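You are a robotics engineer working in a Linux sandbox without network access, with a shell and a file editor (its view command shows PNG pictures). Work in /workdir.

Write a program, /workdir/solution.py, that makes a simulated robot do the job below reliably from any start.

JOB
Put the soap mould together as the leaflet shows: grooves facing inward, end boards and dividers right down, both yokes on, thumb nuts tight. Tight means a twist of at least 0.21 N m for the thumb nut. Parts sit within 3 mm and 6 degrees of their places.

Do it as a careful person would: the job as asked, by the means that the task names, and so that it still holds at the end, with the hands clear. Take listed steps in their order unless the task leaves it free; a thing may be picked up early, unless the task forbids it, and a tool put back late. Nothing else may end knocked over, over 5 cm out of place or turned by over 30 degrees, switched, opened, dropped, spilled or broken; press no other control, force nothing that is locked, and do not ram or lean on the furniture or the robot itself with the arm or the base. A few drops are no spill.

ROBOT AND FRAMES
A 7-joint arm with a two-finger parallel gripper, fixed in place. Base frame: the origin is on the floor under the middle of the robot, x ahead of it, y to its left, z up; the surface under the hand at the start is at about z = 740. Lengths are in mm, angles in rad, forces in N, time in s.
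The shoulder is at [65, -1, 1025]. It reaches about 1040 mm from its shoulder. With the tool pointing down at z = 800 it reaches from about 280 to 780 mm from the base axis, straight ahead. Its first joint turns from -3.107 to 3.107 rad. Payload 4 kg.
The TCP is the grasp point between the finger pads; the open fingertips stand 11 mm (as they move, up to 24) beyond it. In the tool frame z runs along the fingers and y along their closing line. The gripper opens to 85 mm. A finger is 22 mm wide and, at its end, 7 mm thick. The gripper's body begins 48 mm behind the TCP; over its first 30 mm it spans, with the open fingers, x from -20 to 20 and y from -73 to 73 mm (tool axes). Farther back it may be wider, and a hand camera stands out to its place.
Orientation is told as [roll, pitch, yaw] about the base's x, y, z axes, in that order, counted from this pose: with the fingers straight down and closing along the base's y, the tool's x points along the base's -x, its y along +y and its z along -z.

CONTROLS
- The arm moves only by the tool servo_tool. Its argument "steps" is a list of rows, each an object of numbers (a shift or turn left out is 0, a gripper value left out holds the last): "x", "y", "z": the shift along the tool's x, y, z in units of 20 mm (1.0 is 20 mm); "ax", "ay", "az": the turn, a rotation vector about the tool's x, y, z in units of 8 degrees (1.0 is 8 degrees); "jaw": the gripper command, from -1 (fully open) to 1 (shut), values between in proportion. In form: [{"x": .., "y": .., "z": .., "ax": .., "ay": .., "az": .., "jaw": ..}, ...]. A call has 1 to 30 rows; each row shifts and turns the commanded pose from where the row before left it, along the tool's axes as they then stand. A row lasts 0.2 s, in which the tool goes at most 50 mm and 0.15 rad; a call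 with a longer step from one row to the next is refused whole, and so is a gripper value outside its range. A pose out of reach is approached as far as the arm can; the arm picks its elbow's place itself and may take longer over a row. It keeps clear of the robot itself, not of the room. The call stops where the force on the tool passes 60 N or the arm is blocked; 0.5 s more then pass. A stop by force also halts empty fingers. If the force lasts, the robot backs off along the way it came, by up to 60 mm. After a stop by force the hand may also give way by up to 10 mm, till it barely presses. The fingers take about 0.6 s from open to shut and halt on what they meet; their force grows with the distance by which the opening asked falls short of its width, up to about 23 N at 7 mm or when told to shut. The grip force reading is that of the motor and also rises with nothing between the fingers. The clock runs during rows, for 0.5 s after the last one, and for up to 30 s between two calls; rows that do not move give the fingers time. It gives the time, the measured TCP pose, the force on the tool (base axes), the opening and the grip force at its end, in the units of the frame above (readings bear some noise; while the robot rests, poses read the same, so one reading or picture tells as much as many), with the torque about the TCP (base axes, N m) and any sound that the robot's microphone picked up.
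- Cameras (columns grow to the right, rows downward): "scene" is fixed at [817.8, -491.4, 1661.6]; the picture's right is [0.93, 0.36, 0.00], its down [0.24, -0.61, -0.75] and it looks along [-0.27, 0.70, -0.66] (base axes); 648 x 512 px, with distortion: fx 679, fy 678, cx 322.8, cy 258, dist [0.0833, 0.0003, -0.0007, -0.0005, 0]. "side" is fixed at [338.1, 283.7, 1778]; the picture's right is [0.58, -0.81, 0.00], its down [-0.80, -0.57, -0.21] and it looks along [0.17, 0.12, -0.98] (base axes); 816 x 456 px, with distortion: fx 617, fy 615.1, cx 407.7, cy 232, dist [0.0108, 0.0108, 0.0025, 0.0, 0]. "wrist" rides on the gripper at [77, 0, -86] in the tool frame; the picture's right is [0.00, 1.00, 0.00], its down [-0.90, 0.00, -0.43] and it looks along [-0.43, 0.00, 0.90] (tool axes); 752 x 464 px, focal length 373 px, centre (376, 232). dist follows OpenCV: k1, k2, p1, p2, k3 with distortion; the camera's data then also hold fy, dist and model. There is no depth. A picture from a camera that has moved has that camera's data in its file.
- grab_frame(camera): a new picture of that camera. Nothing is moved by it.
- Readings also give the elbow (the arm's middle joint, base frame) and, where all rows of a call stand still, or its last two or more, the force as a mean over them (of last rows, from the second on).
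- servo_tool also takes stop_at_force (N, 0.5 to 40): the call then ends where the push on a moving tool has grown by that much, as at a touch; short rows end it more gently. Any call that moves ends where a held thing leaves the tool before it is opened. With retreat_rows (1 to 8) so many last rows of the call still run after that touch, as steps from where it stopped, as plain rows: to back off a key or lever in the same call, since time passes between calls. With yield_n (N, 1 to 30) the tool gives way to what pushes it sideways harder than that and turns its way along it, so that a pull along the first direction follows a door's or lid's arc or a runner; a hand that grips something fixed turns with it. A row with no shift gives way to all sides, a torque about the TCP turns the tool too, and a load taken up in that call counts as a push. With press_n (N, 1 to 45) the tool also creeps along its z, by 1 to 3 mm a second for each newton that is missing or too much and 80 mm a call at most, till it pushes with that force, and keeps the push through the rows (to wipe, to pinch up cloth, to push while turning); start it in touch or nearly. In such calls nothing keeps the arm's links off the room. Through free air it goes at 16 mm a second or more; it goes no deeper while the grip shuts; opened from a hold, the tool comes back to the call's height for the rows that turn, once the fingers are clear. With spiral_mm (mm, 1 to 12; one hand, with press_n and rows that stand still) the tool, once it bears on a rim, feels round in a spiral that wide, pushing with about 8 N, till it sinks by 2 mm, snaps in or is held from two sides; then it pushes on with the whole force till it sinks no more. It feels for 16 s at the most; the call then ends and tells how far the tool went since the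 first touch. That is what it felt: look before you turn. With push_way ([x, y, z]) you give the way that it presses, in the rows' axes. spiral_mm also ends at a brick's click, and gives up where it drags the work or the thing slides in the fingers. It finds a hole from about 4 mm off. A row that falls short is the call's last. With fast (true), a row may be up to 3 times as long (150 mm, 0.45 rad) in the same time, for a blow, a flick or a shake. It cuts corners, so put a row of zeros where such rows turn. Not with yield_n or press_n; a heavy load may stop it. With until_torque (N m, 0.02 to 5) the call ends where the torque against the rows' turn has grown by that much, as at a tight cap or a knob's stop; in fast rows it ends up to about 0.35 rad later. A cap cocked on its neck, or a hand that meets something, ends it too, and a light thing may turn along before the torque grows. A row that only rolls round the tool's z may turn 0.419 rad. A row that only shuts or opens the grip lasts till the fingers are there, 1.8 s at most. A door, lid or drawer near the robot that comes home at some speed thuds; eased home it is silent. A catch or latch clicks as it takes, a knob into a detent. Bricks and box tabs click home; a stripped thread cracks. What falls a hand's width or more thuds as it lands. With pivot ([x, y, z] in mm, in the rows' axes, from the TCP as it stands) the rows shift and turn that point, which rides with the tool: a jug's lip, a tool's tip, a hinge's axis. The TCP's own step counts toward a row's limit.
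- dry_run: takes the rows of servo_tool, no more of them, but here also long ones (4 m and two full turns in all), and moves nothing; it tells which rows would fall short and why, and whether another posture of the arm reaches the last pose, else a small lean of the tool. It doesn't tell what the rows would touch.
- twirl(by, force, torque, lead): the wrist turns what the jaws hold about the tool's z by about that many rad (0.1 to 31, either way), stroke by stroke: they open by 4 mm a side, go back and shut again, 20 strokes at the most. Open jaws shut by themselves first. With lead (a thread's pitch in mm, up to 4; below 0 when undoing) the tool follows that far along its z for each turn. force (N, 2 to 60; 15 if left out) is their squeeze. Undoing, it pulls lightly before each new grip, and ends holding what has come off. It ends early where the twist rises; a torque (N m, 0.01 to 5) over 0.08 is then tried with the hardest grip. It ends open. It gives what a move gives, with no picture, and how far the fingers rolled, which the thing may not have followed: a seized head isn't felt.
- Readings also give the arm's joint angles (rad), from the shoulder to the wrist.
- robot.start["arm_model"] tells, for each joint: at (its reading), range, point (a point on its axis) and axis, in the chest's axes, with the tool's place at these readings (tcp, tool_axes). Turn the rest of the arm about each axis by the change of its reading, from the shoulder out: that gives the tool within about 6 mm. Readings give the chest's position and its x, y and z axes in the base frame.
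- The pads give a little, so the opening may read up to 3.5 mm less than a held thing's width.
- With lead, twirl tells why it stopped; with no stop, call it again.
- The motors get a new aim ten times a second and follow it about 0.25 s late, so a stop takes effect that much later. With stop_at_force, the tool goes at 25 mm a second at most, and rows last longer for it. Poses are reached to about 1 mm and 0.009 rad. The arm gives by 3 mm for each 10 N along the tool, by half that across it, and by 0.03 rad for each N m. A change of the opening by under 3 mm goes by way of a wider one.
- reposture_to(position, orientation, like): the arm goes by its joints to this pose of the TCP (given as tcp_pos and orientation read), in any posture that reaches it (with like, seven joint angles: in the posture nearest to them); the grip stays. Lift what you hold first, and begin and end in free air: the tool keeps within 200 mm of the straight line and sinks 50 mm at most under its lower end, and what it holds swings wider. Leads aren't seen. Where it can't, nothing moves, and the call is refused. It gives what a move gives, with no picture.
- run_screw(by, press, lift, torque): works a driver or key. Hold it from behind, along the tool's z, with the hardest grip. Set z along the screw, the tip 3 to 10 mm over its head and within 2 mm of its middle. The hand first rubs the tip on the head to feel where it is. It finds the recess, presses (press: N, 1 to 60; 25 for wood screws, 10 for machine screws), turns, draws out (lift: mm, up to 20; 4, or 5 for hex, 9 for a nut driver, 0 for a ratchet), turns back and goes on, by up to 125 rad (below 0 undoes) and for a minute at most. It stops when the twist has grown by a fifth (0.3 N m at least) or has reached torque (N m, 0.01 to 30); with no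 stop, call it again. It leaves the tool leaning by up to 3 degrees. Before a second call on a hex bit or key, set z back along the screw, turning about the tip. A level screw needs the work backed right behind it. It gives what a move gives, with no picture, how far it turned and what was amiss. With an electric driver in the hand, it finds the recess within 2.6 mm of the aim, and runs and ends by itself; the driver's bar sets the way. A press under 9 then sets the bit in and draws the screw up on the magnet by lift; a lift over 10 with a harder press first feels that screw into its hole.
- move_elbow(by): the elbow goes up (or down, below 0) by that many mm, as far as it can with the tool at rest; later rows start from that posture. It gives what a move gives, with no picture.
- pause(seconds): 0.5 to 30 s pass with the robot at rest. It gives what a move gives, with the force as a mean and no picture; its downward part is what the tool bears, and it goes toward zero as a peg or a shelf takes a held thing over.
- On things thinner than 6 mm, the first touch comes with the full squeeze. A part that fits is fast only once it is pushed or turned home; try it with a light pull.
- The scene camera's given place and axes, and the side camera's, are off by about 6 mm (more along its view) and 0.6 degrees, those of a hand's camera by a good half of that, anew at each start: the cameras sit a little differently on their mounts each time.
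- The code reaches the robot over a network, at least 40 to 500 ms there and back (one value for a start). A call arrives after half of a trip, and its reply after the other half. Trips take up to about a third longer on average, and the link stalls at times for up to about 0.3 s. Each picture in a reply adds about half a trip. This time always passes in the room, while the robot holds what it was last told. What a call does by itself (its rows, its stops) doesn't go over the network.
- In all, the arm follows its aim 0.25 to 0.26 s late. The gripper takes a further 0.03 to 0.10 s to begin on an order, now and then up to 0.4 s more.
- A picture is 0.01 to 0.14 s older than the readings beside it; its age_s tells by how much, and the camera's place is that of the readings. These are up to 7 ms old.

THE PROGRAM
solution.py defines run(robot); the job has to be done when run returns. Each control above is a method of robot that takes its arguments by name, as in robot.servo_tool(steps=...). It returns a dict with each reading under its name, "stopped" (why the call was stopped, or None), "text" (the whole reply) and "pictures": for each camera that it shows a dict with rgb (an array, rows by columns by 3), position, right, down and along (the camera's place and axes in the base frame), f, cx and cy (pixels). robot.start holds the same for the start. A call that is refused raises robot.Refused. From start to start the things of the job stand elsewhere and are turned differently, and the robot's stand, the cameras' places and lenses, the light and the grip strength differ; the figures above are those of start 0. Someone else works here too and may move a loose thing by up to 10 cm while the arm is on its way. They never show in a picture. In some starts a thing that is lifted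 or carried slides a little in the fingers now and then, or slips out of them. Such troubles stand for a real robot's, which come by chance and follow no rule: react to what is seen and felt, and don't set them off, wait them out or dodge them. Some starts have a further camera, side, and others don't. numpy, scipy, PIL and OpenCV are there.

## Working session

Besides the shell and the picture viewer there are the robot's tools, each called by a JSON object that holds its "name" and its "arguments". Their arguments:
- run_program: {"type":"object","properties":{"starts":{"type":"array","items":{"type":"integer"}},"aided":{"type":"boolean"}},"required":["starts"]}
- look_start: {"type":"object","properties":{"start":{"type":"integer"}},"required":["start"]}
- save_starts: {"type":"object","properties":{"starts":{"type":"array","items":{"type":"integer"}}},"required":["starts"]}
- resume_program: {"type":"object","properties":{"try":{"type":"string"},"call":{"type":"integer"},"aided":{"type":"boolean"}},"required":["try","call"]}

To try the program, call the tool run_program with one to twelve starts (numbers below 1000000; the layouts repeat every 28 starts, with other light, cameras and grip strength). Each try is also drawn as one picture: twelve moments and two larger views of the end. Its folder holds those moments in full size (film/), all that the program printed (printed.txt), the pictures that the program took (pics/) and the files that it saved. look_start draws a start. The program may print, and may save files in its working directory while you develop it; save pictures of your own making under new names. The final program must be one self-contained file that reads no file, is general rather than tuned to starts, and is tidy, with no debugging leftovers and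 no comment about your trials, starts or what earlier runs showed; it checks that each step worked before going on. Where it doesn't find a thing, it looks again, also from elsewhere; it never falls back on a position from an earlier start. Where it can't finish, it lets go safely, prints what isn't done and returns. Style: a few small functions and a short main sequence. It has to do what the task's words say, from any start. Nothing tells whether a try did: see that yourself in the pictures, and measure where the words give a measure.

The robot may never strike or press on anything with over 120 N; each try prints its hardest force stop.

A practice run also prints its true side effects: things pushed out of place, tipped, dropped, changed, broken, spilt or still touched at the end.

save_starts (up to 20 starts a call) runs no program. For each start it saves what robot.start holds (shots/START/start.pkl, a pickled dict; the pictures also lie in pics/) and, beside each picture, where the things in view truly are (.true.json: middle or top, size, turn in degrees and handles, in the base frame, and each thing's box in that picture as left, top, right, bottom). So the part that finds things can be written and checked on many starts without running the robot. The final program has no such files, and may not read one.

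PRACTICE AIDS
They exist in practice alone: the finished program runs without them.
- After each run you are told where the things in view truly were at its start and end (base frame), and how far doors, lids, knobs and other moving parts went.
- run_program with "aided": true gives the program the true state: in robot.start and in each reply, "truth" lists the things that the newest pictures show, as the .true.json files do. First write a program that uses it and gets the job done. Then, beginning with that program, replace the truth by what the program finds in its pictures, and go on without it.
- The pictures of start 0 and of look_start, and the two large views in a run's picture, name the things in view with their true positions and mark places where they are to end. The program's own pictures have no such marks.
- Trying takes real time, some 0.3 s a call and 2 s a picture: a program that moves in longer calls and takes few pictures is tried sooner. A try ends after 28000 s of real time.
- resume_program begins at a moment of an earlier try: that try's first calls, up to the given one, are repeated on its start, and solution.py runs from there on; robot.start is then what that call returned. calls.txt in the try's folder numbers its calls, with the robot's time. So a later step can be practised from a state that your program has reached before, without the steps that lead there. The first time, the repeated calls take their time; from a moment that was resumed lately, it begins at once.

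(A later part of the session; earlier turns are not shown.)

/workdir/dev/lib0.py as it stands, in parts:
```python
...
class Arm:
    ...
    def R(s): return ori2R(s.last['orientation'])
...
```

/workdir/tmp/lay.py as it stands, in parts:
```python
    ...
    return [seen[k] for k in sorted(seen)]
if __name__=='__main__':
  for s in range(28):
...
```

```bash
cd /workdir; ls runs/003_start0 runs/003_start0/*/; cut -c1-420 runs/003_start0/printed.txt | head -40; cat runs/003_start0/calls.txt | head
```

```text
runs/003_start0:
calls.txt
film
film.png
pics
printed.txt
recs.pkl
solution.py

runs/003_start0/film/:
00_0s.png
01_5s.png
02_5s.png
03_10s.png
04_10s.png
05_16s.png
06_16s.png
07_22s.png
08_22s.png
09_27s.png
10_27s.png
11_31s.png

runs/003_start0/pics/:
000_scene.json
000_scene.png
000_side.json
000_side.png
000_wrist.json
000_wrist.png
003_wrist.json
003_wrist.png
006_wrist.json
006_wrist.png
008_wrist.json
008_wrist.png
011_wrist.json
011_wrist.png
013_wrist.json
013_wrist.png
016_wrist.json
016_wrist.png
018_wrist.json
018_wrist.png
020_wrist.json
020_wrist.png
023_wrist.json
023_wrist.png
027_wrist.json
027_wrist.png
029_wrist.json
029_wrist.png
031_wrist.json
031_wrist.png
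[{'name': 'grooved side', 'centre': [289.0, 640.0, 771.0], 'size': [210.0, 12.0, 55.0], 'yaw': -42.0, 'tilt': 0, 'foot_top_z': [744.0, 799.0]}, {'name': 'end board', 'centre': [654.0, 263.0, 771.0], 'size': [67.0, 8.0, 55.0], 'yaw': -46.0, 'tilt': 0, 'foot_top_z': [744.0, 799.0]}, {'name': 'divider', 'centre': [723.0, 191.0, 771.0], 'size': [67.0, 4.0, 55.0], 'yaw': -46.0, 'tilt': 0, 'foot_top_z': [744.0, 799.0]}, {'
time: 0.9
tcp_pos: [187.2, 457.7, 1019.5]
orientation: [0.002, 0.0, 0.0]
force: [0.5, 0.2, 0.4]
wrist_torque: [0.0, -0.02, -0.03]
gripper_width: 85.2
grip_force: 0.0
joint angles: [1.295, 0.417, -0.003, 1.412, 0.002, 1.311, 1.843]
elbow: [112.1, 163.4, 1410.4]
joints allow a turn about the tool's z of: [2.793, -1.396]
chest position: [0.1, -0.1, 1024.8]
chest axes: [[1.0, 0.0, 0.0], [0.0, 1.0, 0.0], [0.0, 0.0, 1.0]]
[474.4 386.4 913.8] {'time': 3.3, 'tcp_pos': [474.1, 385.4, 914.4], 'orientation': [-0.004, -0.002, 0.785], 'force': [0.1, 0.8, 0.8], 'wrist_torque': [0.01, -0.01, 0.0], 'gripper_width': 85.2, 'grip_force': 0.0, 'stopped': None} [0.62, 0.73, -0.25, 1.243, 0.183, 1.19, 3.051] []
taken ['wrist']
[521.6 433.6 894.4] {'time': 5.0, 'tcp_pos': [506.7, 419.3, 899.7], 'orientation': [0.004, 0.304, 0.791], 'force': [0.0, -0.2, -0.2], 'wrist_torque': [0.0, 0.0, -0.02], 'gripper_width': 85.2, 'grip_force': 0.2, 'stopped': None} [0.675, 1.239, -0.661, 0.311, 0.595, 1.955, 3.061] []
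taken ['wrist']
[463.2 474.2 858. ] {'time': 6.5, 'tcp_pos': [462.3, 475.0, 858.3], 'orientation': [-0.005, 0.302, 0.784], 'force': [-0.6, -0.1, 0.6], 'wrist_torque': [0.02, 0.01, -0.02], 'gripper_width': 85.2, 'grip_force': 0.1, 'stopped': None} [0.782, 1.3, -0.654, 0.3, 0.576, 1.897, 2.955] []
taken ['wrist']
[562.2 375.2 858. ] {'time': 10.1, 'tcp_pos': [561.8, 372.3, 856.8], 'orientation': [0.002, 0.299, 0.78], 'force': [0.3, -0.5, 0.6], 'wrist_torque': [0.0, 0.06, -0.03], 'gripper_width': 85.2, 'grip_force': 0.0, 'stopped': None} [0.552, 1.431, -1.737, 0.286, 1.669, 2.049, 3.077] []
taken ['wrist']
[321.7 673.7 883. ] {'time': 13.4, 'tcp_pos': [494.6, 460.7, 863.7], 'orientation': [-0.002, 0.293, 0.78], 'force': [0.5, 0.2, 0.1], 'wrist_torque': [0.02, 0.0, 0.0], 'gripper_width': 85.2, 'grip_force': 0.1, 'stopped': None} [0.817, 1.407, -1.892, 0.037, 1.866, 2.039, 3.063] []
taken ['wrist']
[301.6 653.6 884.6] {'time': 16.2, 'tcp_pos': [301.0, 653.8, 884.6], 'orientation': [-0.002, -0.002, 0.785], 'force': [-0.1, 0.6, -0.7], 'wrist_torque': [-0.02, -0.03, -0.02], 'gripper_width': 85.2, 'grip_force': 0.0, 'stopped': None} [1.056, 1.382, -1.765, 0.426, 1.67, 1.822, 2.44] []
taken ['wrist']
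[260.8 473.8 799.4] {'time': 18.5, 'tcp_pos': [260.4, 473.1, 799.6], 'orientation': [-0.002, -0.002, 0.785], 'force': [0.0, -0.1, -0.3], 'wrist_torque': [0.01, -0.01, 0.01], 'gripper_width': 85.2, 'grip_force': 0.0, 'stopped': None} [0.55, 1.484, -1.682, 1.562, 1.485, 1.684, 1.806] []
taken ['wrist']
[246.5 459.5 800.4] {'time': 20.2, 'tcp_pos': [246.6, 460.0, 801.0], 'orientation': [-0.001, -0.396, 0.782], 'force': [0.1, 0.2, 0.3], 'wrist_torque': [-0.04, 0.01, 0.03], 'gripper_width': 85.2, 'grip_force': 0.1, 'stopped': None} [0.536, 1.428, -1.6, 2.014, 1.817, 1.616, 1.375] []
taken ['wrist']
[157.8 572.8 817.5] {'time': 22.1, 'tcp_pos': [157.1, 572.1, 818.4], 'orientation': [0.003, 0.002, 0.792], 'force': [0.3, 1.0, -0.3], 'wrist_torque': [-0.01, -0.03, 0.02], 'gripper_width': 85.2, 'grip_force': 0.1, 'stopped': None} [0.885, 1.454, -1.674, 1.271, 1.487, 1.698, 1.766] []
taken ['wrist']
[693.6 243.6 884.6] {'time': 27.4, 'tcp_pos': [668.6, 257.0, 885.5], 'orientation': [0.003, 0.0, 0.78], 'force': [-0.1, 0.6, 0.1], 'wrist_torque': [-0.01, -0.03, 0.02], 'gripper_width': 85.2, 'grip_force': 0.0, 'stopped': None} [0.106, 1.415, -1.847, 0.745, 1.665, 1.871, 3.063] []
taken ['wrist']
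[546.8 228.8 799.4] {'time': 29.3, 'tcp_pos': [546.7, 229.3, 799.8], 'orientation': [-0.005, -0.005, 0.787], 'force': [-0.2, 0.4, 0.2], 'wrist_torque': [0.03, 0.02, 0.0], 'gripper_width': 85.2, 'grip_force': 0.1, 'stopped': None} [-0.143, 1.508, -1.71, 1.473, 1.529, 1.716, 2.592] []
taken ['wrist']
[707.8 135.8 808.4] {'time': 31.2, 'tcp_pos': [675.2, 151.4, 805.3], 'orientation': [-0.005, -0.002, 0.771], 'force': [0.1, 0.5, -0.1], 'wrist_torque': [0.0, -0.02, 0.01], 'gripper_width': 85.2, 'grip_force': 0.0, 'stopped': None} [-0.15, 1.566, -1.852, 1.019, 1.721, 1.813, 3.061] []
taken ['wrist']
1 0.9 s servo_tool
2 3.3 s servo_tool
3 3.3 s grab_frame
4 5.0 s servo_tool
5 5.1 s grab_frame
6 6.5 s servo_tool
7 6.6 s grab_frame
8 10.1 s servo_tool
9 10.2 s grab_frame
10 13.4 s servo_tool
```

View /workdir/runs/003_start0/film.png

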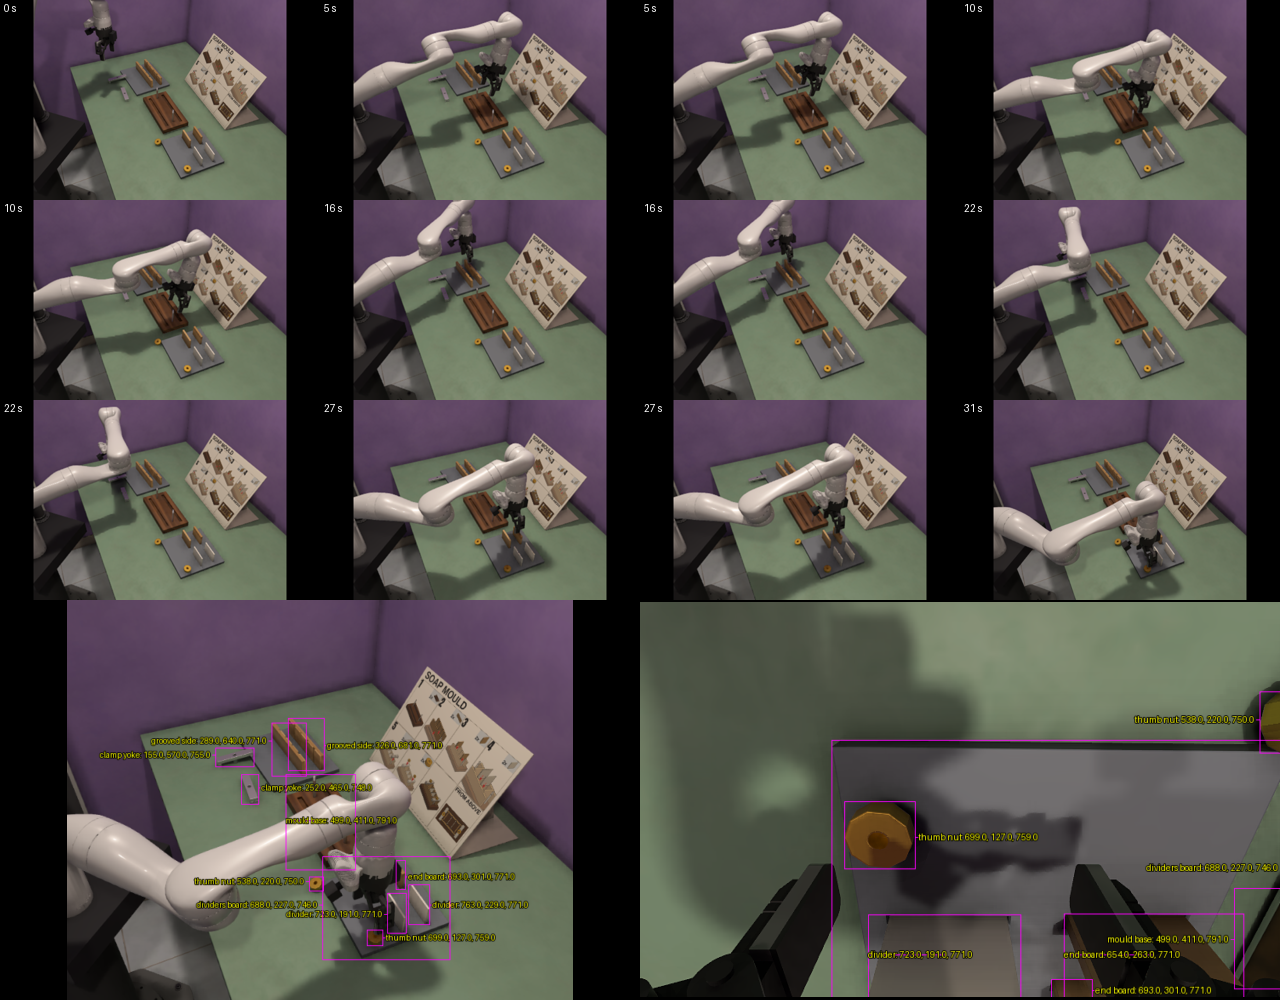

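```bash
cd /workdir; cat > dev/mont.py <<'E'
import sys,cv2,numpy as np
def mont(files,out,cols=2,scale=1.0,gain=1.0):
    ims=[]
    for f in files:
        im=cv2.imread(f) if isinstance(f,str) else f
        im=np.clip(im*gain,0,255).astype(np.uint8)
        if scale!=1: im=cv2.resize(im,None,fx=scale,fy=scale,interpolation=cv2.INTER_CUBIC if scale>1 else cv2.INTER_AREA)
        if isinstance(f,str): cv2.putText(im,f.split('/')[-1][:-4],(5,15),0,.5,(0,255,255),1)
        ims.append(im)
    h=max(i.shape[0] for i in ims); w=max(i.shape[1] for i in ims)
    ims=[cv2.copyMakeBorder(i,0,h-i.shape[0],0,w-i.shape[1],0) for i in ims]
    while len(ims)%cols: ims.append(np.zeros_like(ims[0]))
    cv2.imwrite(out,np.vstack([np.hstack(ims[i:i+cols]) for i in range(0,len(ims),cols)]))
if __name__=='__main__':
    mont(sys.argv[5:],sys.argv[1],int(sys.argv[2]),float(sys.argv[3]),float(sys.argv[4]))
E
cd runs/003_start0/pics; python3 /workdir/dev/mont.py /workdir/tmp/m.png 2 1 1.4 006_wrist.png 008_wrist.png 016_wrist.png 020_wrist.png 027_wrist.png 029_wrist.png
```

```text
(no output)
```

View /workdir/tmp/m.png

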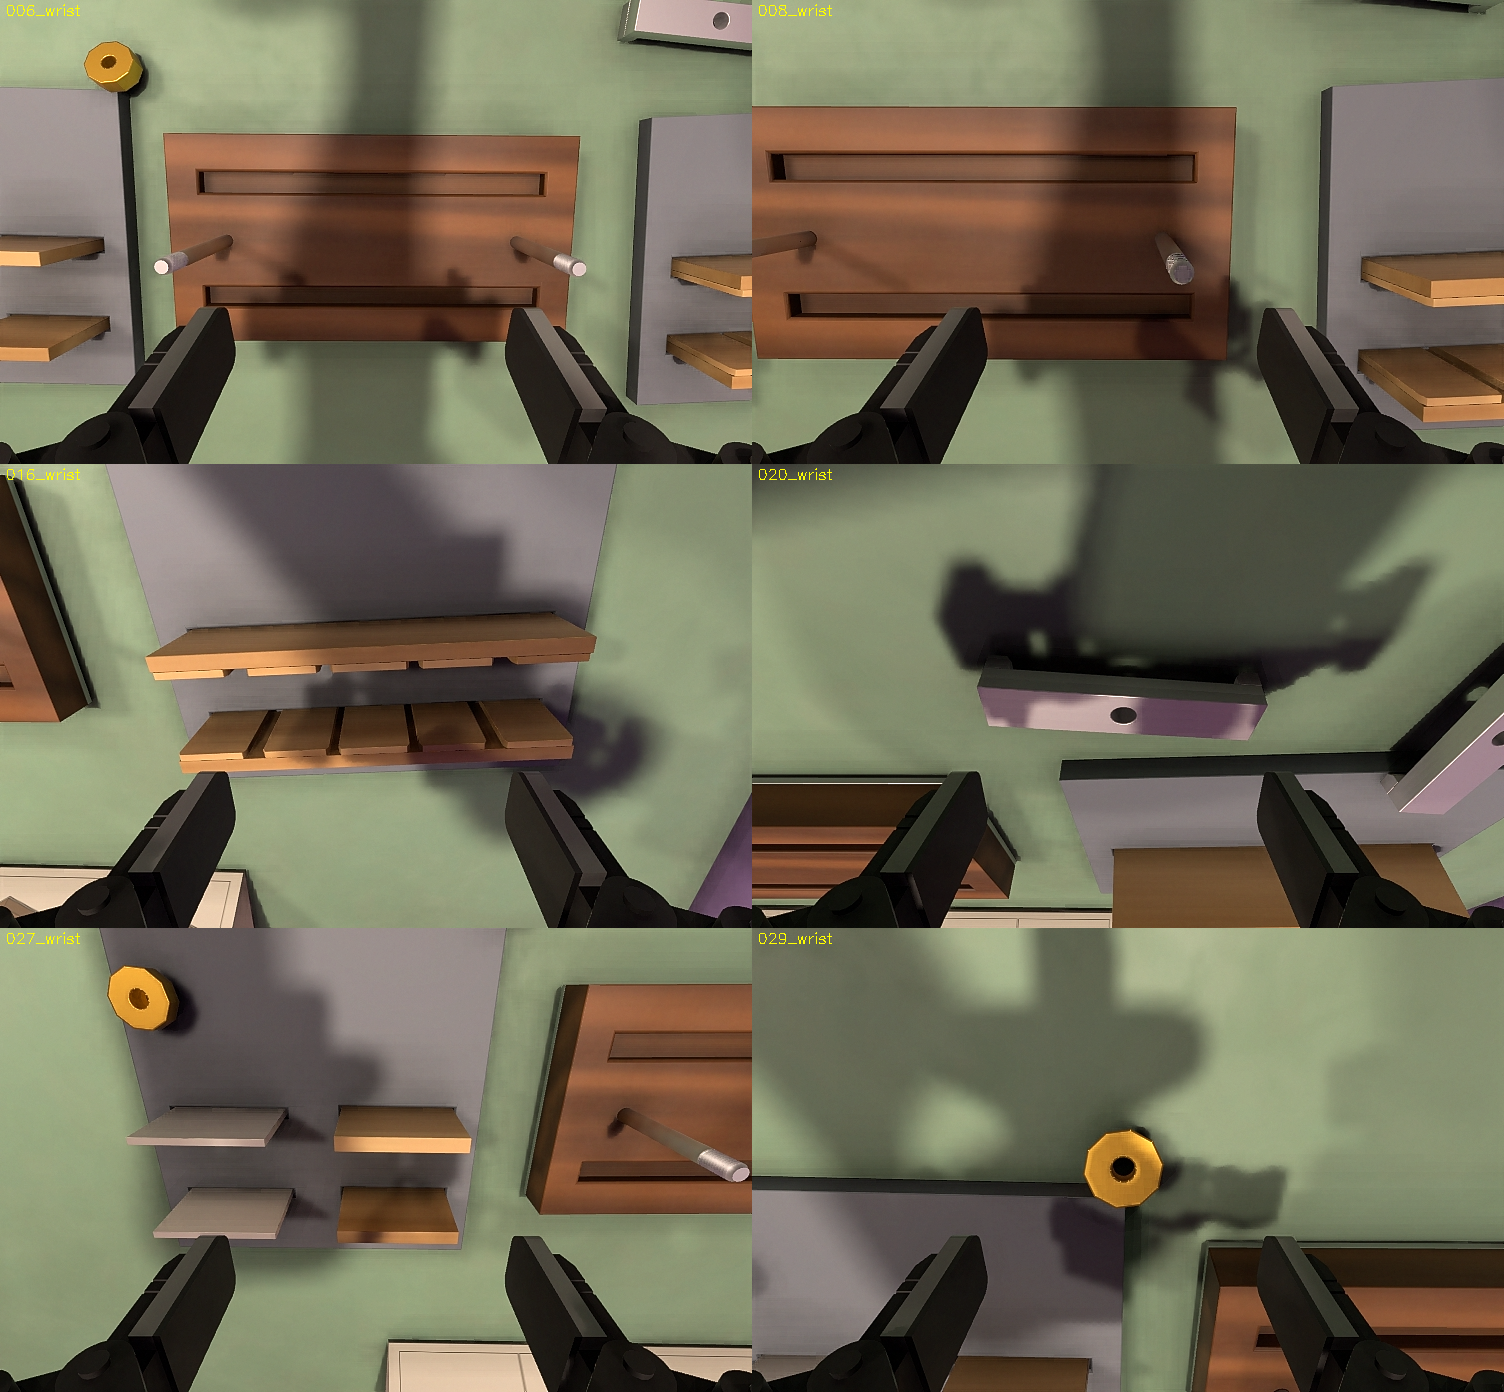

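```bash
cd /workdir; python3 -c "
import pickle,numpy as np
from scipy.spatial.transform import Rotation as Rot
R0=np.diag([-1.,1,-1])
for s in range(0,28,2):
    d=pickle.load(open(f'shots/{s}/start.pkl','rb'))
    w=d['pictures']['wrist']; R=Rot.from_euler('xyz',d['orientation']).as_matrix()@R0
    sc=d['pictures']['scene']
    print(s,np.round(R.T@(w['position']-d['tcp_pos']),1),np.round(R.T@w['along'],3),w['f'],w['cx'],w['cy'],w['rgb'].shape,w.get('dist'),'|',sc['position'],sc['f'],sc['rgb'].shape,sc.get('model'),sc.get('dist'))
"; python3 -c "
import pickle,numpy as np
for s in [0,2,5]:
    d=pickle.load(open(f'shots/{s}/start.pkl','rb'))
    print(d['arm_model'])
"
```

```text
0 [ 77.    0.  -86.9] [-0.429  0.     0.903] 372.7 376.0 232.0 (464, 752, 3) None | [ 817.8 -491.4 1661.6] 679.0 (512, 648, 3) radial [ 0.0833  0.0003 -0.0007 -0.0005  0.    ]
2 [ 77.1  -0.3 -87. ] [-0.43   0.     0.903] 372.7 376.0 232.0 (464, 752, 3) None | [-781.6 -790.5 1798.4] 679.0 (512, 648, 3) radial [ 0.0833  0.0003 -0.0007 -0.0005  0.    ]
4 [ 76.7  -0.2 -86.9] [-0.432 -0.001  0.902] 372.7 376.0 232.0 (464, 752, 3) None | [-270.9 -497.1 1484.5] 532.3 (512, 648, 3) radial [ 0.0833  0.0003 -0.0007 -0.0005  0.    ]
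6 [ 76.6   0.1 -86.3] [-0.431 -0.001  0.902] 372.7 376.0 232.0 (464, 752, 3) None | [-896.9 -639.3 1719.4] 679.0 (512, 648, 3) radial [ 0.0833  0.0003 -0.0007 -0.0005  0.    ]
8 [ 76.6  -0.1 -86.9] [-0.43  -0.     0.903] 372.7 376.0 232.0 (464, 752, 3) None | [-150.9 -387.6 1562.1] 505.5 (512, 648, 3) radial [ 0.0833  0.0003 -0.0007 -0.0005  0.    ]
10 [ 76.5   0.  -87.1] [-0.429 -0.001  0.903] 372.7 376.0 232.0 (464, 752, 3) None | [-256.1 -680.3 1337.9] 543.6 (512, 648, 3) radial [ 0.0833  0.0003 -0.0007 -0.0005  0.    ]
12 [ 76.9  -0.1 -86.5] [-0.431 -0.     0.902] 372.7 376.0 232.0 (464, 752, 3) None | [-132.2 -480.4 1465.8] 597.2 (512, 648, 3) radial [ 0.0833  0.0003 -0.0007 -0.0005  0.    ]
14 [ 76.9  -0.2 -87.1] [-0.432  0.001  0.902] 372.7 376.0 232.0 (464, 752, 3) None | [-148.7 -382.4 1497.1] 520.7 (512, 648, 3) radial [ 0.0833  0.0003 -0.0007 -0.0005  0.    ]
16 [ 76.1   0.1 -84.4] [-0.432 -0.001  0.902] 372.7 376.0 232.0 (464, 752, 3) None | [-509.3 -364.4 1652.3] 679.0 (512, 648, 3) radial [ 0.0833  0.0003 -0.0007 -0.0005  0.    ]
18 [ 77.   -0.4 -87.1] [-0.429  0.     0.903] 372.7 376.0 232.0 (464, 752, 3) None | [-295.1 -690.5 1358.9] 508.6 (512, 648, 3) radial [ 0.0833  0.0003 -0.0007 -0.0005  0.    ]
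20 [ 77.   -0.1 -86.7] [-0.431 -0.001  0.902] 372.7 376.0 232.0 (464, 752, 3) None | [-186.1 -640.7 1537.4] 522.8 (512, 648, 3) radial [ 0.0833  0.0003 -0.0007 -0.0005  0.    ]
22 [ 76.5  -0.1 -86.7] [-0.43  -0.     0.903] 372.7 376.0 232.0 (464, 752, 3) None | [-705.6 -639.8 2065.7] 679.0 (512, 648, 3) radial [ 0.0833  0.0003 -0.0007 -0.0005  0.    ]
24 [ 76.8  -0.3 -86.7] [-0.43  -0.001  0.903] 372.7 376.0 232.0 (464, 752, 3) None | [ -17.  -711.  1527.9] 472.1 (512, 648, 3) radial [ 0.0833  0.0003 -0.0007 -0.0005  0.    ]
26 [ 77.    0.4 -86.5] [-0.429 -0.002  0.903] 372.7 376.0 232.0 (464, 752, 3) None | [   29.  -1031.5  1443.6] 515.5 (512, 648, 3) radial [ 0.0833  0.0003 -0.0007 -0.0005  0.    ]
{'at': [1.29922, 0.44017, 0.00314, 1.4769, -0.00157, 1.22452, 1.84569], 'range': [[-3.05433, 3.05433], [-2.19911, 2.19911], [-3.05433, 3.05433], [0.03491, 2.53073], [-3.05433, 3.05433], [-2.04204, 2.04204], [-3.05433, 3.05433]], 'point': [[60.0, 0.0, -128.4], [65.2, -1.4, 0.0], [95.4, 83.2, 190.3], [113.3, 171.3, 380.6], [160.4, 361.7, 309.9], [187.2, 457.7, 273.9], [187.1, 457.7, 106.4]], 'axis': [[0.0, 0.0, 1.0], [-0.9634, 0.2682, 0.0], [-0.1143, -0.4105, -0.9046], [-0.9626, 0.271, -0.0013], [-0.2553, -0.9053, 0.3395], [-0.9625, 0.2715, 0.0001], [0.0001, 0.0, 1.0]], 'slides': [False, False, False, False, False, False, False], 'tcp': [187.0, 457.7, -35.6], 'tool_axes': [[-1.0, 0.0001, 0.0001], [0.0001, 1.0, 0.0], [-0.0001, 0.0, -1.0]]}
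{'at': [0.40055, 0.40876, 0.86115, 1.55456, -0.31625, 1.32331, -2.64382], 'range': [[-3.05433, 3.05433], [-2.19911, 2.19911], [-3.05433, 3.05433], [0.03491, 2.53073], [-3.05433, 3.05433], [-2.04204, 2.04204], [-3.05433, 3.05433]], 'point': [[60.0, 0.0, -128.4], [62.1, -4.9, 0.0], [141.6, 21.8, 193.0], [221.0, 60.0, 384.2], [401.1, -31.0, 331.4], [491.5, -79.8, 305.5], [491.7, -79.7, 138.1]], 'axis': [[0.0, 0.0, 1.0], [-0.39, 0.9208, 0.0], [-0.366, -0.155, -0.9176], [0.3869, 0.8714, -0.3015], [-0.8522, 0.4628, 0.2441], [0.4772, 0.8788, 0.0], [-0.0008, 0.0004, 1.0]], 'slides': [False, False, False, False, False, False, False], 'tcp': [491.8, -79.8, -4.0], 'tool_axes': [[-1.0, -0.0003, -0.0008], [-0.0003, 1.0, -0.0004], [0.0008, -0.0004, -1.0]]}
{'at': [-1.48301, 0.37594, 0.01728, 1.50779, -0.00663, 1.25751, -1.64043], 'range': [[-3.05433, 3.05433], [-2.19911, 2.19911], [-3.05433, 3.05433], [0.03491, 2.53073], [-3.05433, 3.05433], [-2.04204, 2.04204], [-3.05433, 3.05433]], 'point': [[60.0, 0.0, -128.4], [54.6, -0.5, 0.0], [55.1, -78.0, 195.7], [68.2, -154.5, 391.3], [88.3, -351.8, 327.1], [95.5, -452.4, 294.5], [95.7, -452.4, 127.1]], 'axis': [[0.0, 0.0, 1.0], [0.9962, 0.0876, 0.0], [-0.0322, 0.3657, -0.9302], [0.9974, 0.0715, -0.0064], [-0.0661, 0.9492, 0.3078], [0.9976, 0.0695, 0.0], [0.0, 0.0004, 1.0]], 'slides': [False, False, False, False, False, False, False], 'tcp': [95.7, -452.5, -15.0], 'tool_axes': [[-1.0, 0.0001, 0.0], [0.0001, 1.0, -0.0004], [0.0, -0.0004, -1.0]]}
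```

```bash
cd /workdir; python3 -c "
import sys; sys.path.insert(0,'dev')
from mont import *
mont([f'shots/{s}/pics/000_wrist.png' for s in [1,3,7,8,12,17,20,23,24,25,27,14]],'tmp/m.png',3,0.7)
"
```

```text
(no output)
```

View /workdir/tmp/m.png

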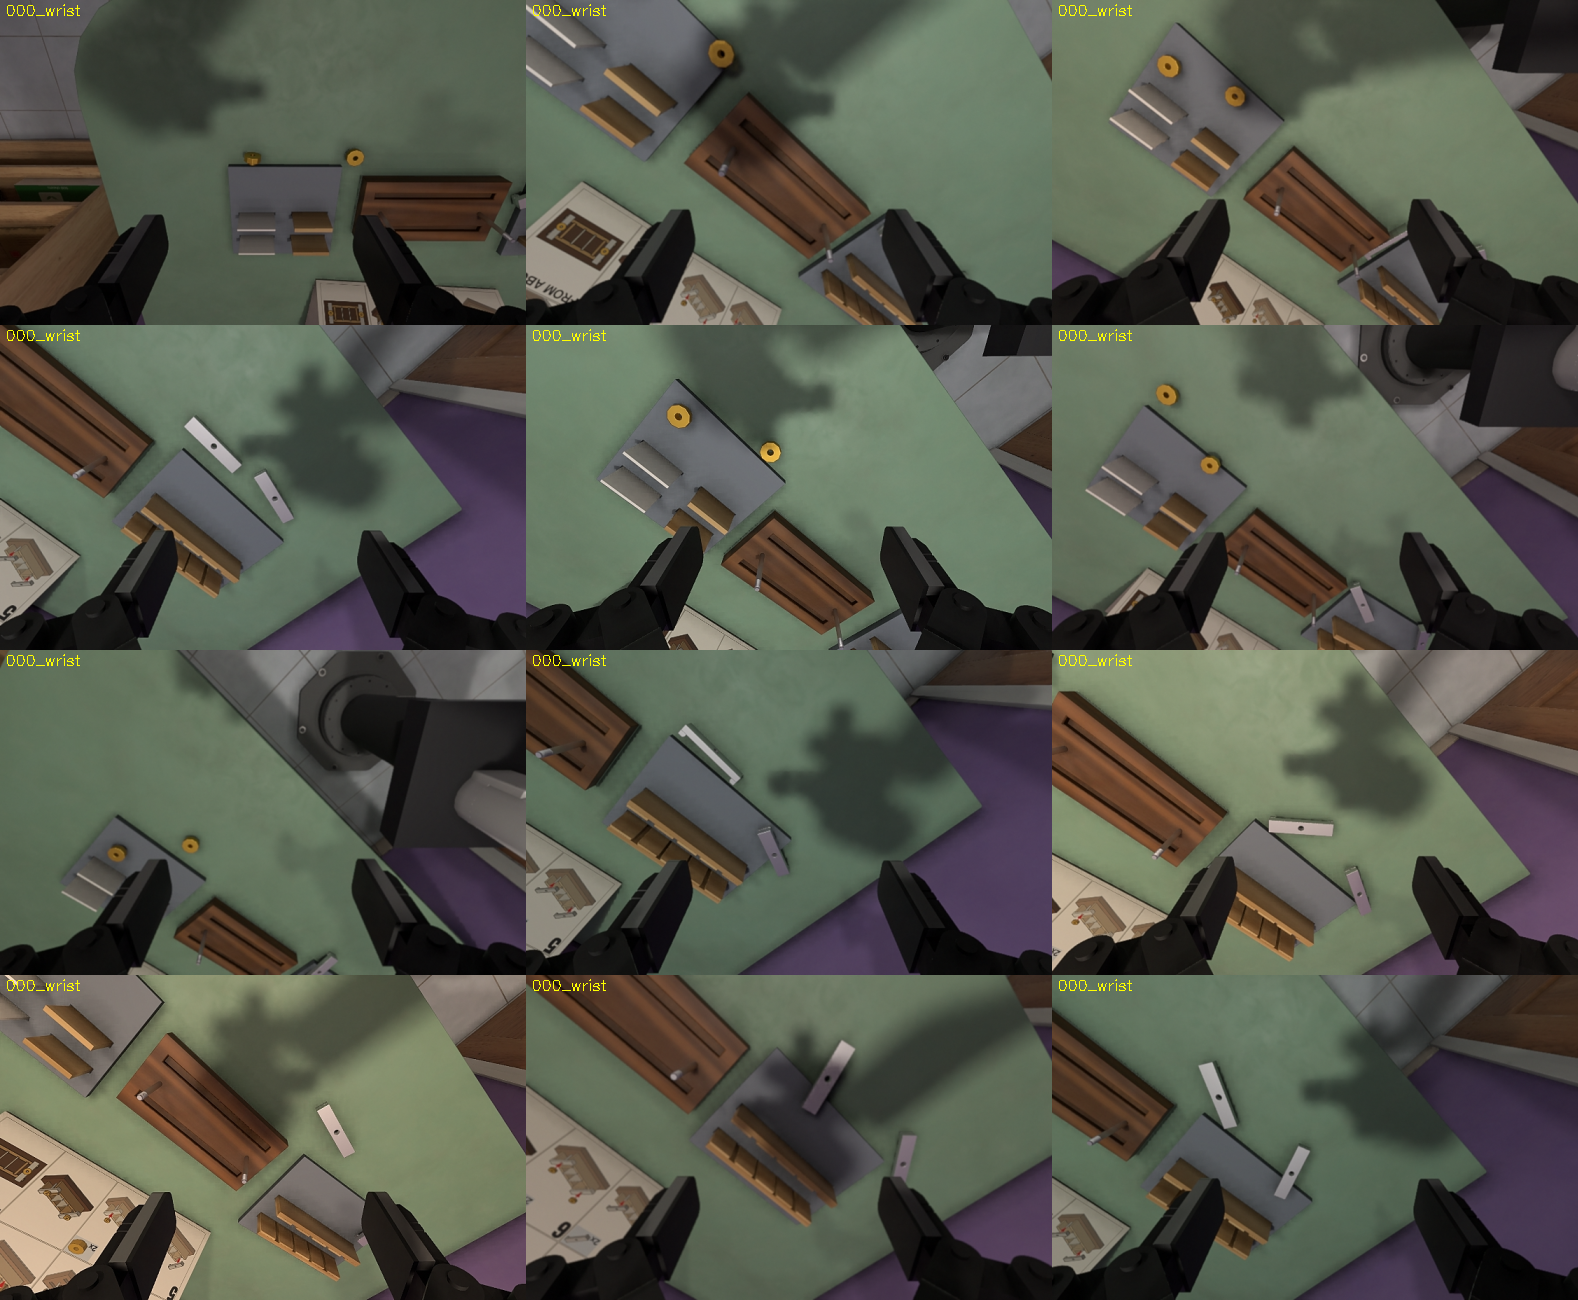

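```bash
cd /workdir; cat > dev/lib0.py <<'E'
import numpy as np, cv2, pickle, time
from scipy.spatial.transform import Rotation as Rot
from scipy.optimize import least_squares
R0 = np.diag([-1.0, 1.0, -1.0])
def rv(v): return Rot.from_rotvec(v).as_matrix()
def rz(a): return rv([0,0,a])
def ori2R(o): return Rot.from_euler('xyz', o).as_matrix() @ R0
def R2ori(R): return Rot.from_matrix(R @ R0).as_euler('xyz')
def wrap(a): return (a+np.pi)%(2*np.pi)-np.pi
def down(phi, pitch=0., roll=0.): return rz(phi+np.pi) @ R0 @ rv([0,pitch,0]) @ rv([roll,0,0])
class Kin:
    def __init__(s, start):
        m=start['arm_model']; c=np.array(start['chest position'])
        s.at=np.array(m['at']); s.pt=np.array(m['point'])+c; s.ax=np.array(m['axis']); s.ax/=np.linalg.norm(s.ax,axis=1)[:,None]
        s.tcp=np.array(m['tcp'])+c; s.R=np.array(m['tool_axes']).T; s.rng=np.array(m['range'])
    def fk(s,q):
        R=np.eye(3); t=np.zeros(3)
        for a,p,d in zip(s.ax,s.pt,np.array(q)-s.at):
            Ri=rv(a*d); t=t+R@(p-Ri@p); R=R@Ri
        return R@s.tcp+t, R@s.R
    def like(s,p,R):
        az=np.arctan2(p[1]-s.pt[0][1],p[0]-s.pt[0][0])
        return [float(v) for v in [az,0.6,0,1.3,0,1.2,wrap(np.arctan2(R[1,0],R[0,0])-az)]]
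class Arm:
    def __init__(s, robot):
        s.r = robot; s.last = robot.start; s.kin=Kin(robot.start)
    @property
    def p(s): return np.array(s.last['tcp_pos'], float)
    @property
    def R(s): return ori2R(s.last['orientation'])
    def rows(s, p, R, step=45., turn=0.14):
        p0=s.p; Ra=s.R
        def split(p,R):
            az=np.arctan2(p[1],p[0]-60)
            z=R[:,2]; ax=np.cross([0,0,-1.],z); n=np.linalg.norm(ax)
            t=ax/max(n,1e-9)*np.arctan2(n,-z[2])
            F=rv(-t)@R
            return t, az+wrap(np.arctan2(F[1,0],F[0,0])-az)
        t0,f0=split(p0,Ra); t1,f1=split(p,R)
        n = max(1, int(np.ceil(max(np.linalg.norm(p-p0)/step, (abs(f1-f0)+np.linalg.norm(t1-t0))/turn))))
        out=[]; Rp=Ra
        for i in range(1,n+1):
            Ri=rv(t0+(t1-t0)*i/n)@down(f0+(f1-f0)*i/n)
            d = Rp.T @ (p-p0)/n/20; a = Rot.from_matrix(Rp.T@Ri).as_rotvec()/np.radians(8)
            out.append(dict(x=d[0],y=d[1],z=d[2],ax=a[0],ay=a[1],az=a[2])); Rp=Ri
        return [{k:float(v) for k,v in o.items()} for o in out]
    def go(s, p, R=None, jaw=None, step=45., hold=0, turn=0.14, **kw):
        R = s.R if R is None else R
        rows = s.rows(np.array(p,float), R, step, turn) + [dict(x=0.0) for _ in range(hold)]
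        if jaw is not None: rows[0]['jaw']=jaw
        while rows:
            s.last = s.r.servo_tool(steps=rows[:30], **kw); rows=rows[30:]
        return s.last
    def servo(s,rows,**kw):
        s.last=s.r.servo_tool(steps=rows,**kw); return s.last
    def repost(s,p,R):
        s.last=s.r.reposture_to(position=[float(v) for v in p],orientation=[float(v) for v in R2ori(R)],like=s.kin.like(p,R)); return s.last
    def err(s,p,R):
        return np.round(s.p-p,1), np.round(Rot.from_matrix(s.R@R.T).as_rotvec(),4)
def brief(r):
    return ' '.join(f"{k[:5]}={r.get(k)}" for k in ('time','tcp_pos','orientation','force','wrist_torque','gripper_width','grip_force','stopped'))
def truth(r,name): return [t for t in r.get('truth',[]) if t['name']==name]
E
cat > dev/ex2.py <<'E'
def run(robot):
    a=Arm(robot)
    b=truth(robot.start,'mould base')[0]
    base=np.array(b['centre'][:2]+[740.]); yaw=np.radians(b['yaw'])
    B=rz(yaw); out=yaw+np.pi/2
    recs=[]
    def look(tag,target, h, phi, pitch=0.,roll=0.):
        R=down(out+phi,pitch,roll)
        al=R@np.array([-0.43,0,0.903])
        p=np.array(target)-al*h-R@np.array([77,0,-86.])
        if p[2]<a.p[2]: a.go([p[0],p[1],a.p[2]],R)
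        else: a.go([a.p[0],a.p[1],p[2]])
        r=a.go(p,R,hold=2)
        g=robot.grab_frame(camera='wrist')
        w=g['pictures']['wrist']
        print(tag,np.round(p),a.err(p,R),r['joint angles'],np.round(a.kin.fk(r['joint angles'])[0]-a.p,1),np.round(a.R.T@(w['position']-a.p),1),np.round(a.R.T@w['along'],4),np.round(a.R.T@w['right'],4))
        recs.append(dict(tag=tag,pic=w,truth=g.get('truth'),p=a.p,R=a.R,q=r['joint angles']))
    p=base+B@[0,-60,260]; R=down(out)
    print(brief(a.repost(p,R)),a.last['joint angles'])
    for i in range(4):
        print(a.err(p,R)); a.go(p,R)
    for i in range(3):
        a.servo([dict(x=0.0)]); print('zero',a.err(p,R))
    for i in range(6):
        a.servo([dict(x=0.01)]); print('0.2x',a.err(p,R))
    for i in range(6):
        a.servo([dict(x=-0.01)]); print('-0.2x',a.err(p,R))
    for i in range(4):
        a.servo([dict(az=0.02)]); print('az',a.err(p,R))
    top=base+[0,0,25]
    for phi in (-2.3,-1.57,-0.7,0,0.7,1.57,2.3):
        look('base',top,250,phi)
    for u in (-85,85):
        for phi in (-1.57,0,1.57):
            look('base',top+B@[u,0,0],200,phi)
    look('base',top,230,0,-0.3)
    look('base',top,300,-1.57,0.3)
    S=np.mean([t['centre'] for t in truth(robot.start,'grooved side')],0)
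    for phi in (1.57,0.8,0,-1.57):
        look('sides',S+B@[20,0,25],190,phi)
    look('sides',S+B@[0,0,15],180,0,-0.2)
    for y in truth(robot.start,'clamp yoke'):
        c=np.array(y['centre'])
        for phi,pi in ((-1.57,0),(0,0),(1.57,0),(0,-0.5),(1.57,-0.5),(-1.57,-0.5)):
            look('yoke',c,160,phi,pi)
    a.go(a.p+[0,0,120])
    D=np.mean([t['centre'] for t in truth(robot.start,'divider')+truth(robot.start,'end board')],0)
    a.go([D[0],D[1],a.p[2]])
    for phi in (-1.57,0,1.57):
        look('div',D+[0,0,25],170,phi)
    for y in truth(robot.start,'thumb nut'):
        c=np.array(y['centre'])
        for phi,pi in ((-1.57,0),(0,0),(1.57,0),(1.57,-0.5),(-1.57,-0.5)):
            look('nut',c,145,phi,pi)
    pickle.dump(recs,open('recs.pkl','wb'))
E
cat dev/lib0.py dev/ex2.py > solution.py
```

```text
(no output)
```

{"name": "run_program", "arguments": {"starts": [25], "aided": true}}

```text
start 25: the program ran to its end; ended at 275 s after 162 calls; force stops 0; side effects: none; picture: runs/004_start25/film.png
truly, at the start (base frame, mm): grooved side middle [639.0, -228.0, 771.0], turned -129.0 degrees; end board middle [269.0, -584.0, 771.0], turned -137.0 degrees; divider middle [196.0, -652.0, 771.0], turned -137.0 degrees; clamp yoke middle [645.0, -99.0, 756.0], turned -48.0 degrees; grooved side middle [682.0, -262.0, 771.0], turned 51.0 degrees; end board middle [307.0, -624.0, 771.0], turned -137.0 degrees; divider middle [234.0, -692.0, 771.0], turned -137.0 degrees; clamp yoke middle [433.0, -211.0, 748.0], turned -148.0 degrees; thumb nut middle [175.0, -522.0, 753.0], turned 51.0 degrees; thumb nut middle [115.0, -602.0, 759.0], turned -152.0 degrees; mould base middle [411.0, -428.0, 791.0], turned -135.0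 degrees; dividers board middle [233.0, -618.0, 746.0], turned -137.0 degrees
truly, at the end (base frame, mm): grooved side middle [639.0, -228.0, 771.0], turned -129.0 degrees; end board middle [269.0, -584.0, 771.0], turned -137.0 degrees; divider middle [196.0, -652.0, 771.0], turned -137.0 degrees; clamp yoke middle [645.0, -99.0, 756.0], turned -48.0 degrees; grooved side middle [682.0, -262.0, 771.0], turned 51.0 degrees; end board middle [307.0, -624.0, 771.0], turned -137.0 degrees; divider middle [234.0, -692.0, 771.0], turned -137.0 degrees; clamp yoke middle [433.0, -211.0, 748.0], turned -148.0 degrees; thumb nut middle [175.0, -522.0, 753.0], turned 51.0 degrees; thumb nut middle [115.0, -602.0, 759.0], turned -152.0 degrees; dividers board middle [233.0, -618.0, 746.0], turned -137.0 degrees; mould base middle [411.0, -428.0, 791.0], turned -135.0 degrees
 1.103, -0.616, 0.733, 0.548, 1.421, 1.848] [-0.9  0.   0.2] [ 77.    0.  -86.8] [-4.300e-01 -3.000e-04  9.028e-01] [-3.e-04  1.e+00  2.e-04]
nut [ 185. -512.  798.] (array([ 2.3, -1.2,  0.1]), array([-0.0007,  0.0035, -0.0032])) [-1.288, 0.787, 0.065, 1.532, -0.058, 0.824, -0.986] [ 0.4 -0.5  0.4] [ 76.8  -0.  -86.8] [-4.303e-01 -3.000e-04  9.027e-01] [-1.e-04  1.e+00  3.e-04]
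nut [ 165. -512.  798.] (array([-0.1,  0.5,  1. ]), array([-0.0014, -0.0014, -0.0002])) [-1.58, 0.812, -0.351, 1.55, 0.34, 0.84, 0.314] [-0.2  0.1 -0.5] [ 77.7   0.2 -86.3] [-4.309e-01 -1.000e-04  9.024e-01] [1.e-04 1.e+00 2.e-04]
nut [ 165. -532.  798.] (array([-0.3,  0.6,  0.6]), array([ 0.0028,  0.0014, -0.003 ])) [-1.773, 0.956, -0.745, 1.454, 0.709, 1.018, 1.639] [-0.2  0.7  0.3] [ 77.    0.  -86.9] [-0.4284  0.      0.9036] [-3.e-04  1.e+00 -2.e-04]
nut [ 181. -516.  799.] (array([-0.4, -0.2, -1.2]), array([-0.0034,  0.0009, -0.002 ])) [-1.314, 0.808, -0.379, 1.765, 1.148, 0.846, 0.939] [ 0.2 -0.3  0.2] [ 76.7   0.  -86.6] [-4.295e-01  5.000e-04  9.030e-01] [ 5.e-04  1.e+00 -3.e-04]
nut [ 169. -528.  799.] (array([ 1.3,  0. , -0.2]), array([-0.0038, -0.0024,  0.0034])) [-1.653, 1.061, -0.204, 1.068, -0.19, 1.368, -0.759] [-0.2 -0.1 -0.1] [ 76.4   0.  -86.4] [-4.307e-01 -1.000e-04  9.025e-01] [2.e-04 1.e+00 3.e-04]
nut [ 125. -592.  804.] (array([-1.3, -0.6,  0.3]), array([ 0.0057, -0.0014,  0.0028])) [-1.485, 0.913, -0.038, 1.227, 0.033, 1.009, -0.911] [-0.   0.3 -0.5] [ 76.3   0.2 -86.7] [-4.310e-01 -5.000e-04  9.023e-01] [-6.e-04  1.e+00  3.e-04]
nut [ 105. -592.  804.] (array([-0.2, -1. , -0.7]), array([-0.0028,  0.0014,  0.0038])) [-1.696, 0.949, -0.408, 1.236, 0.387, 1.03, 0.461] [-0.2  0.1  0. ] [ 76.7  -0.4 -86.8] [-4.301e-01 -3.000e-04  9.028e-01] [4.e-04 1.e+00 6.e-04]
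nut [ 105. -612.  804.] (array([-1. ,  0.8,  0.7]), array([ 0.0007,  0.0021, -0.004 ])) [-1.817, 1.075, -0.754, 1.129, 0.709, 1.187, 1.864] [0.3 0.1 0.4] [ 77.3   0.1 -86.6] [-4.302e-01 -6.000e-04  9.027e-01] [-1.1e-03  1.0e+00  1.0e-04]
nut [ 121. -596.  805.] (array([-0.5, -0.2,  0.2]), array([ 0.0021, -0.0021,  0.001 ])) [-1.492, 0.873, -0.41, 1.574, 1.124, 0.855, 1.208] [-0.4  0.  -0.4] [ 76.7  -0.  -86.5] [-4.297e-01 -3.000e-04  9.030e-01] [3.e-04 1.e+00 4.e-04]
nut [ 109. -608.  805.] (array([ 0.6,  0.1, -0.4]), array([ 0.003 , -0.0055, -0.0032])) [-1.695, 1.321, -0.227, 0.438, -0.126, 1.761, -0.763] [-0.5 -0.1  0.4] [ 76.2   0.  -86.5] [-4.307e-01  4.000e-04  9.025e-01] [ 5.e-04  1.e+00 -2.e-04]
```

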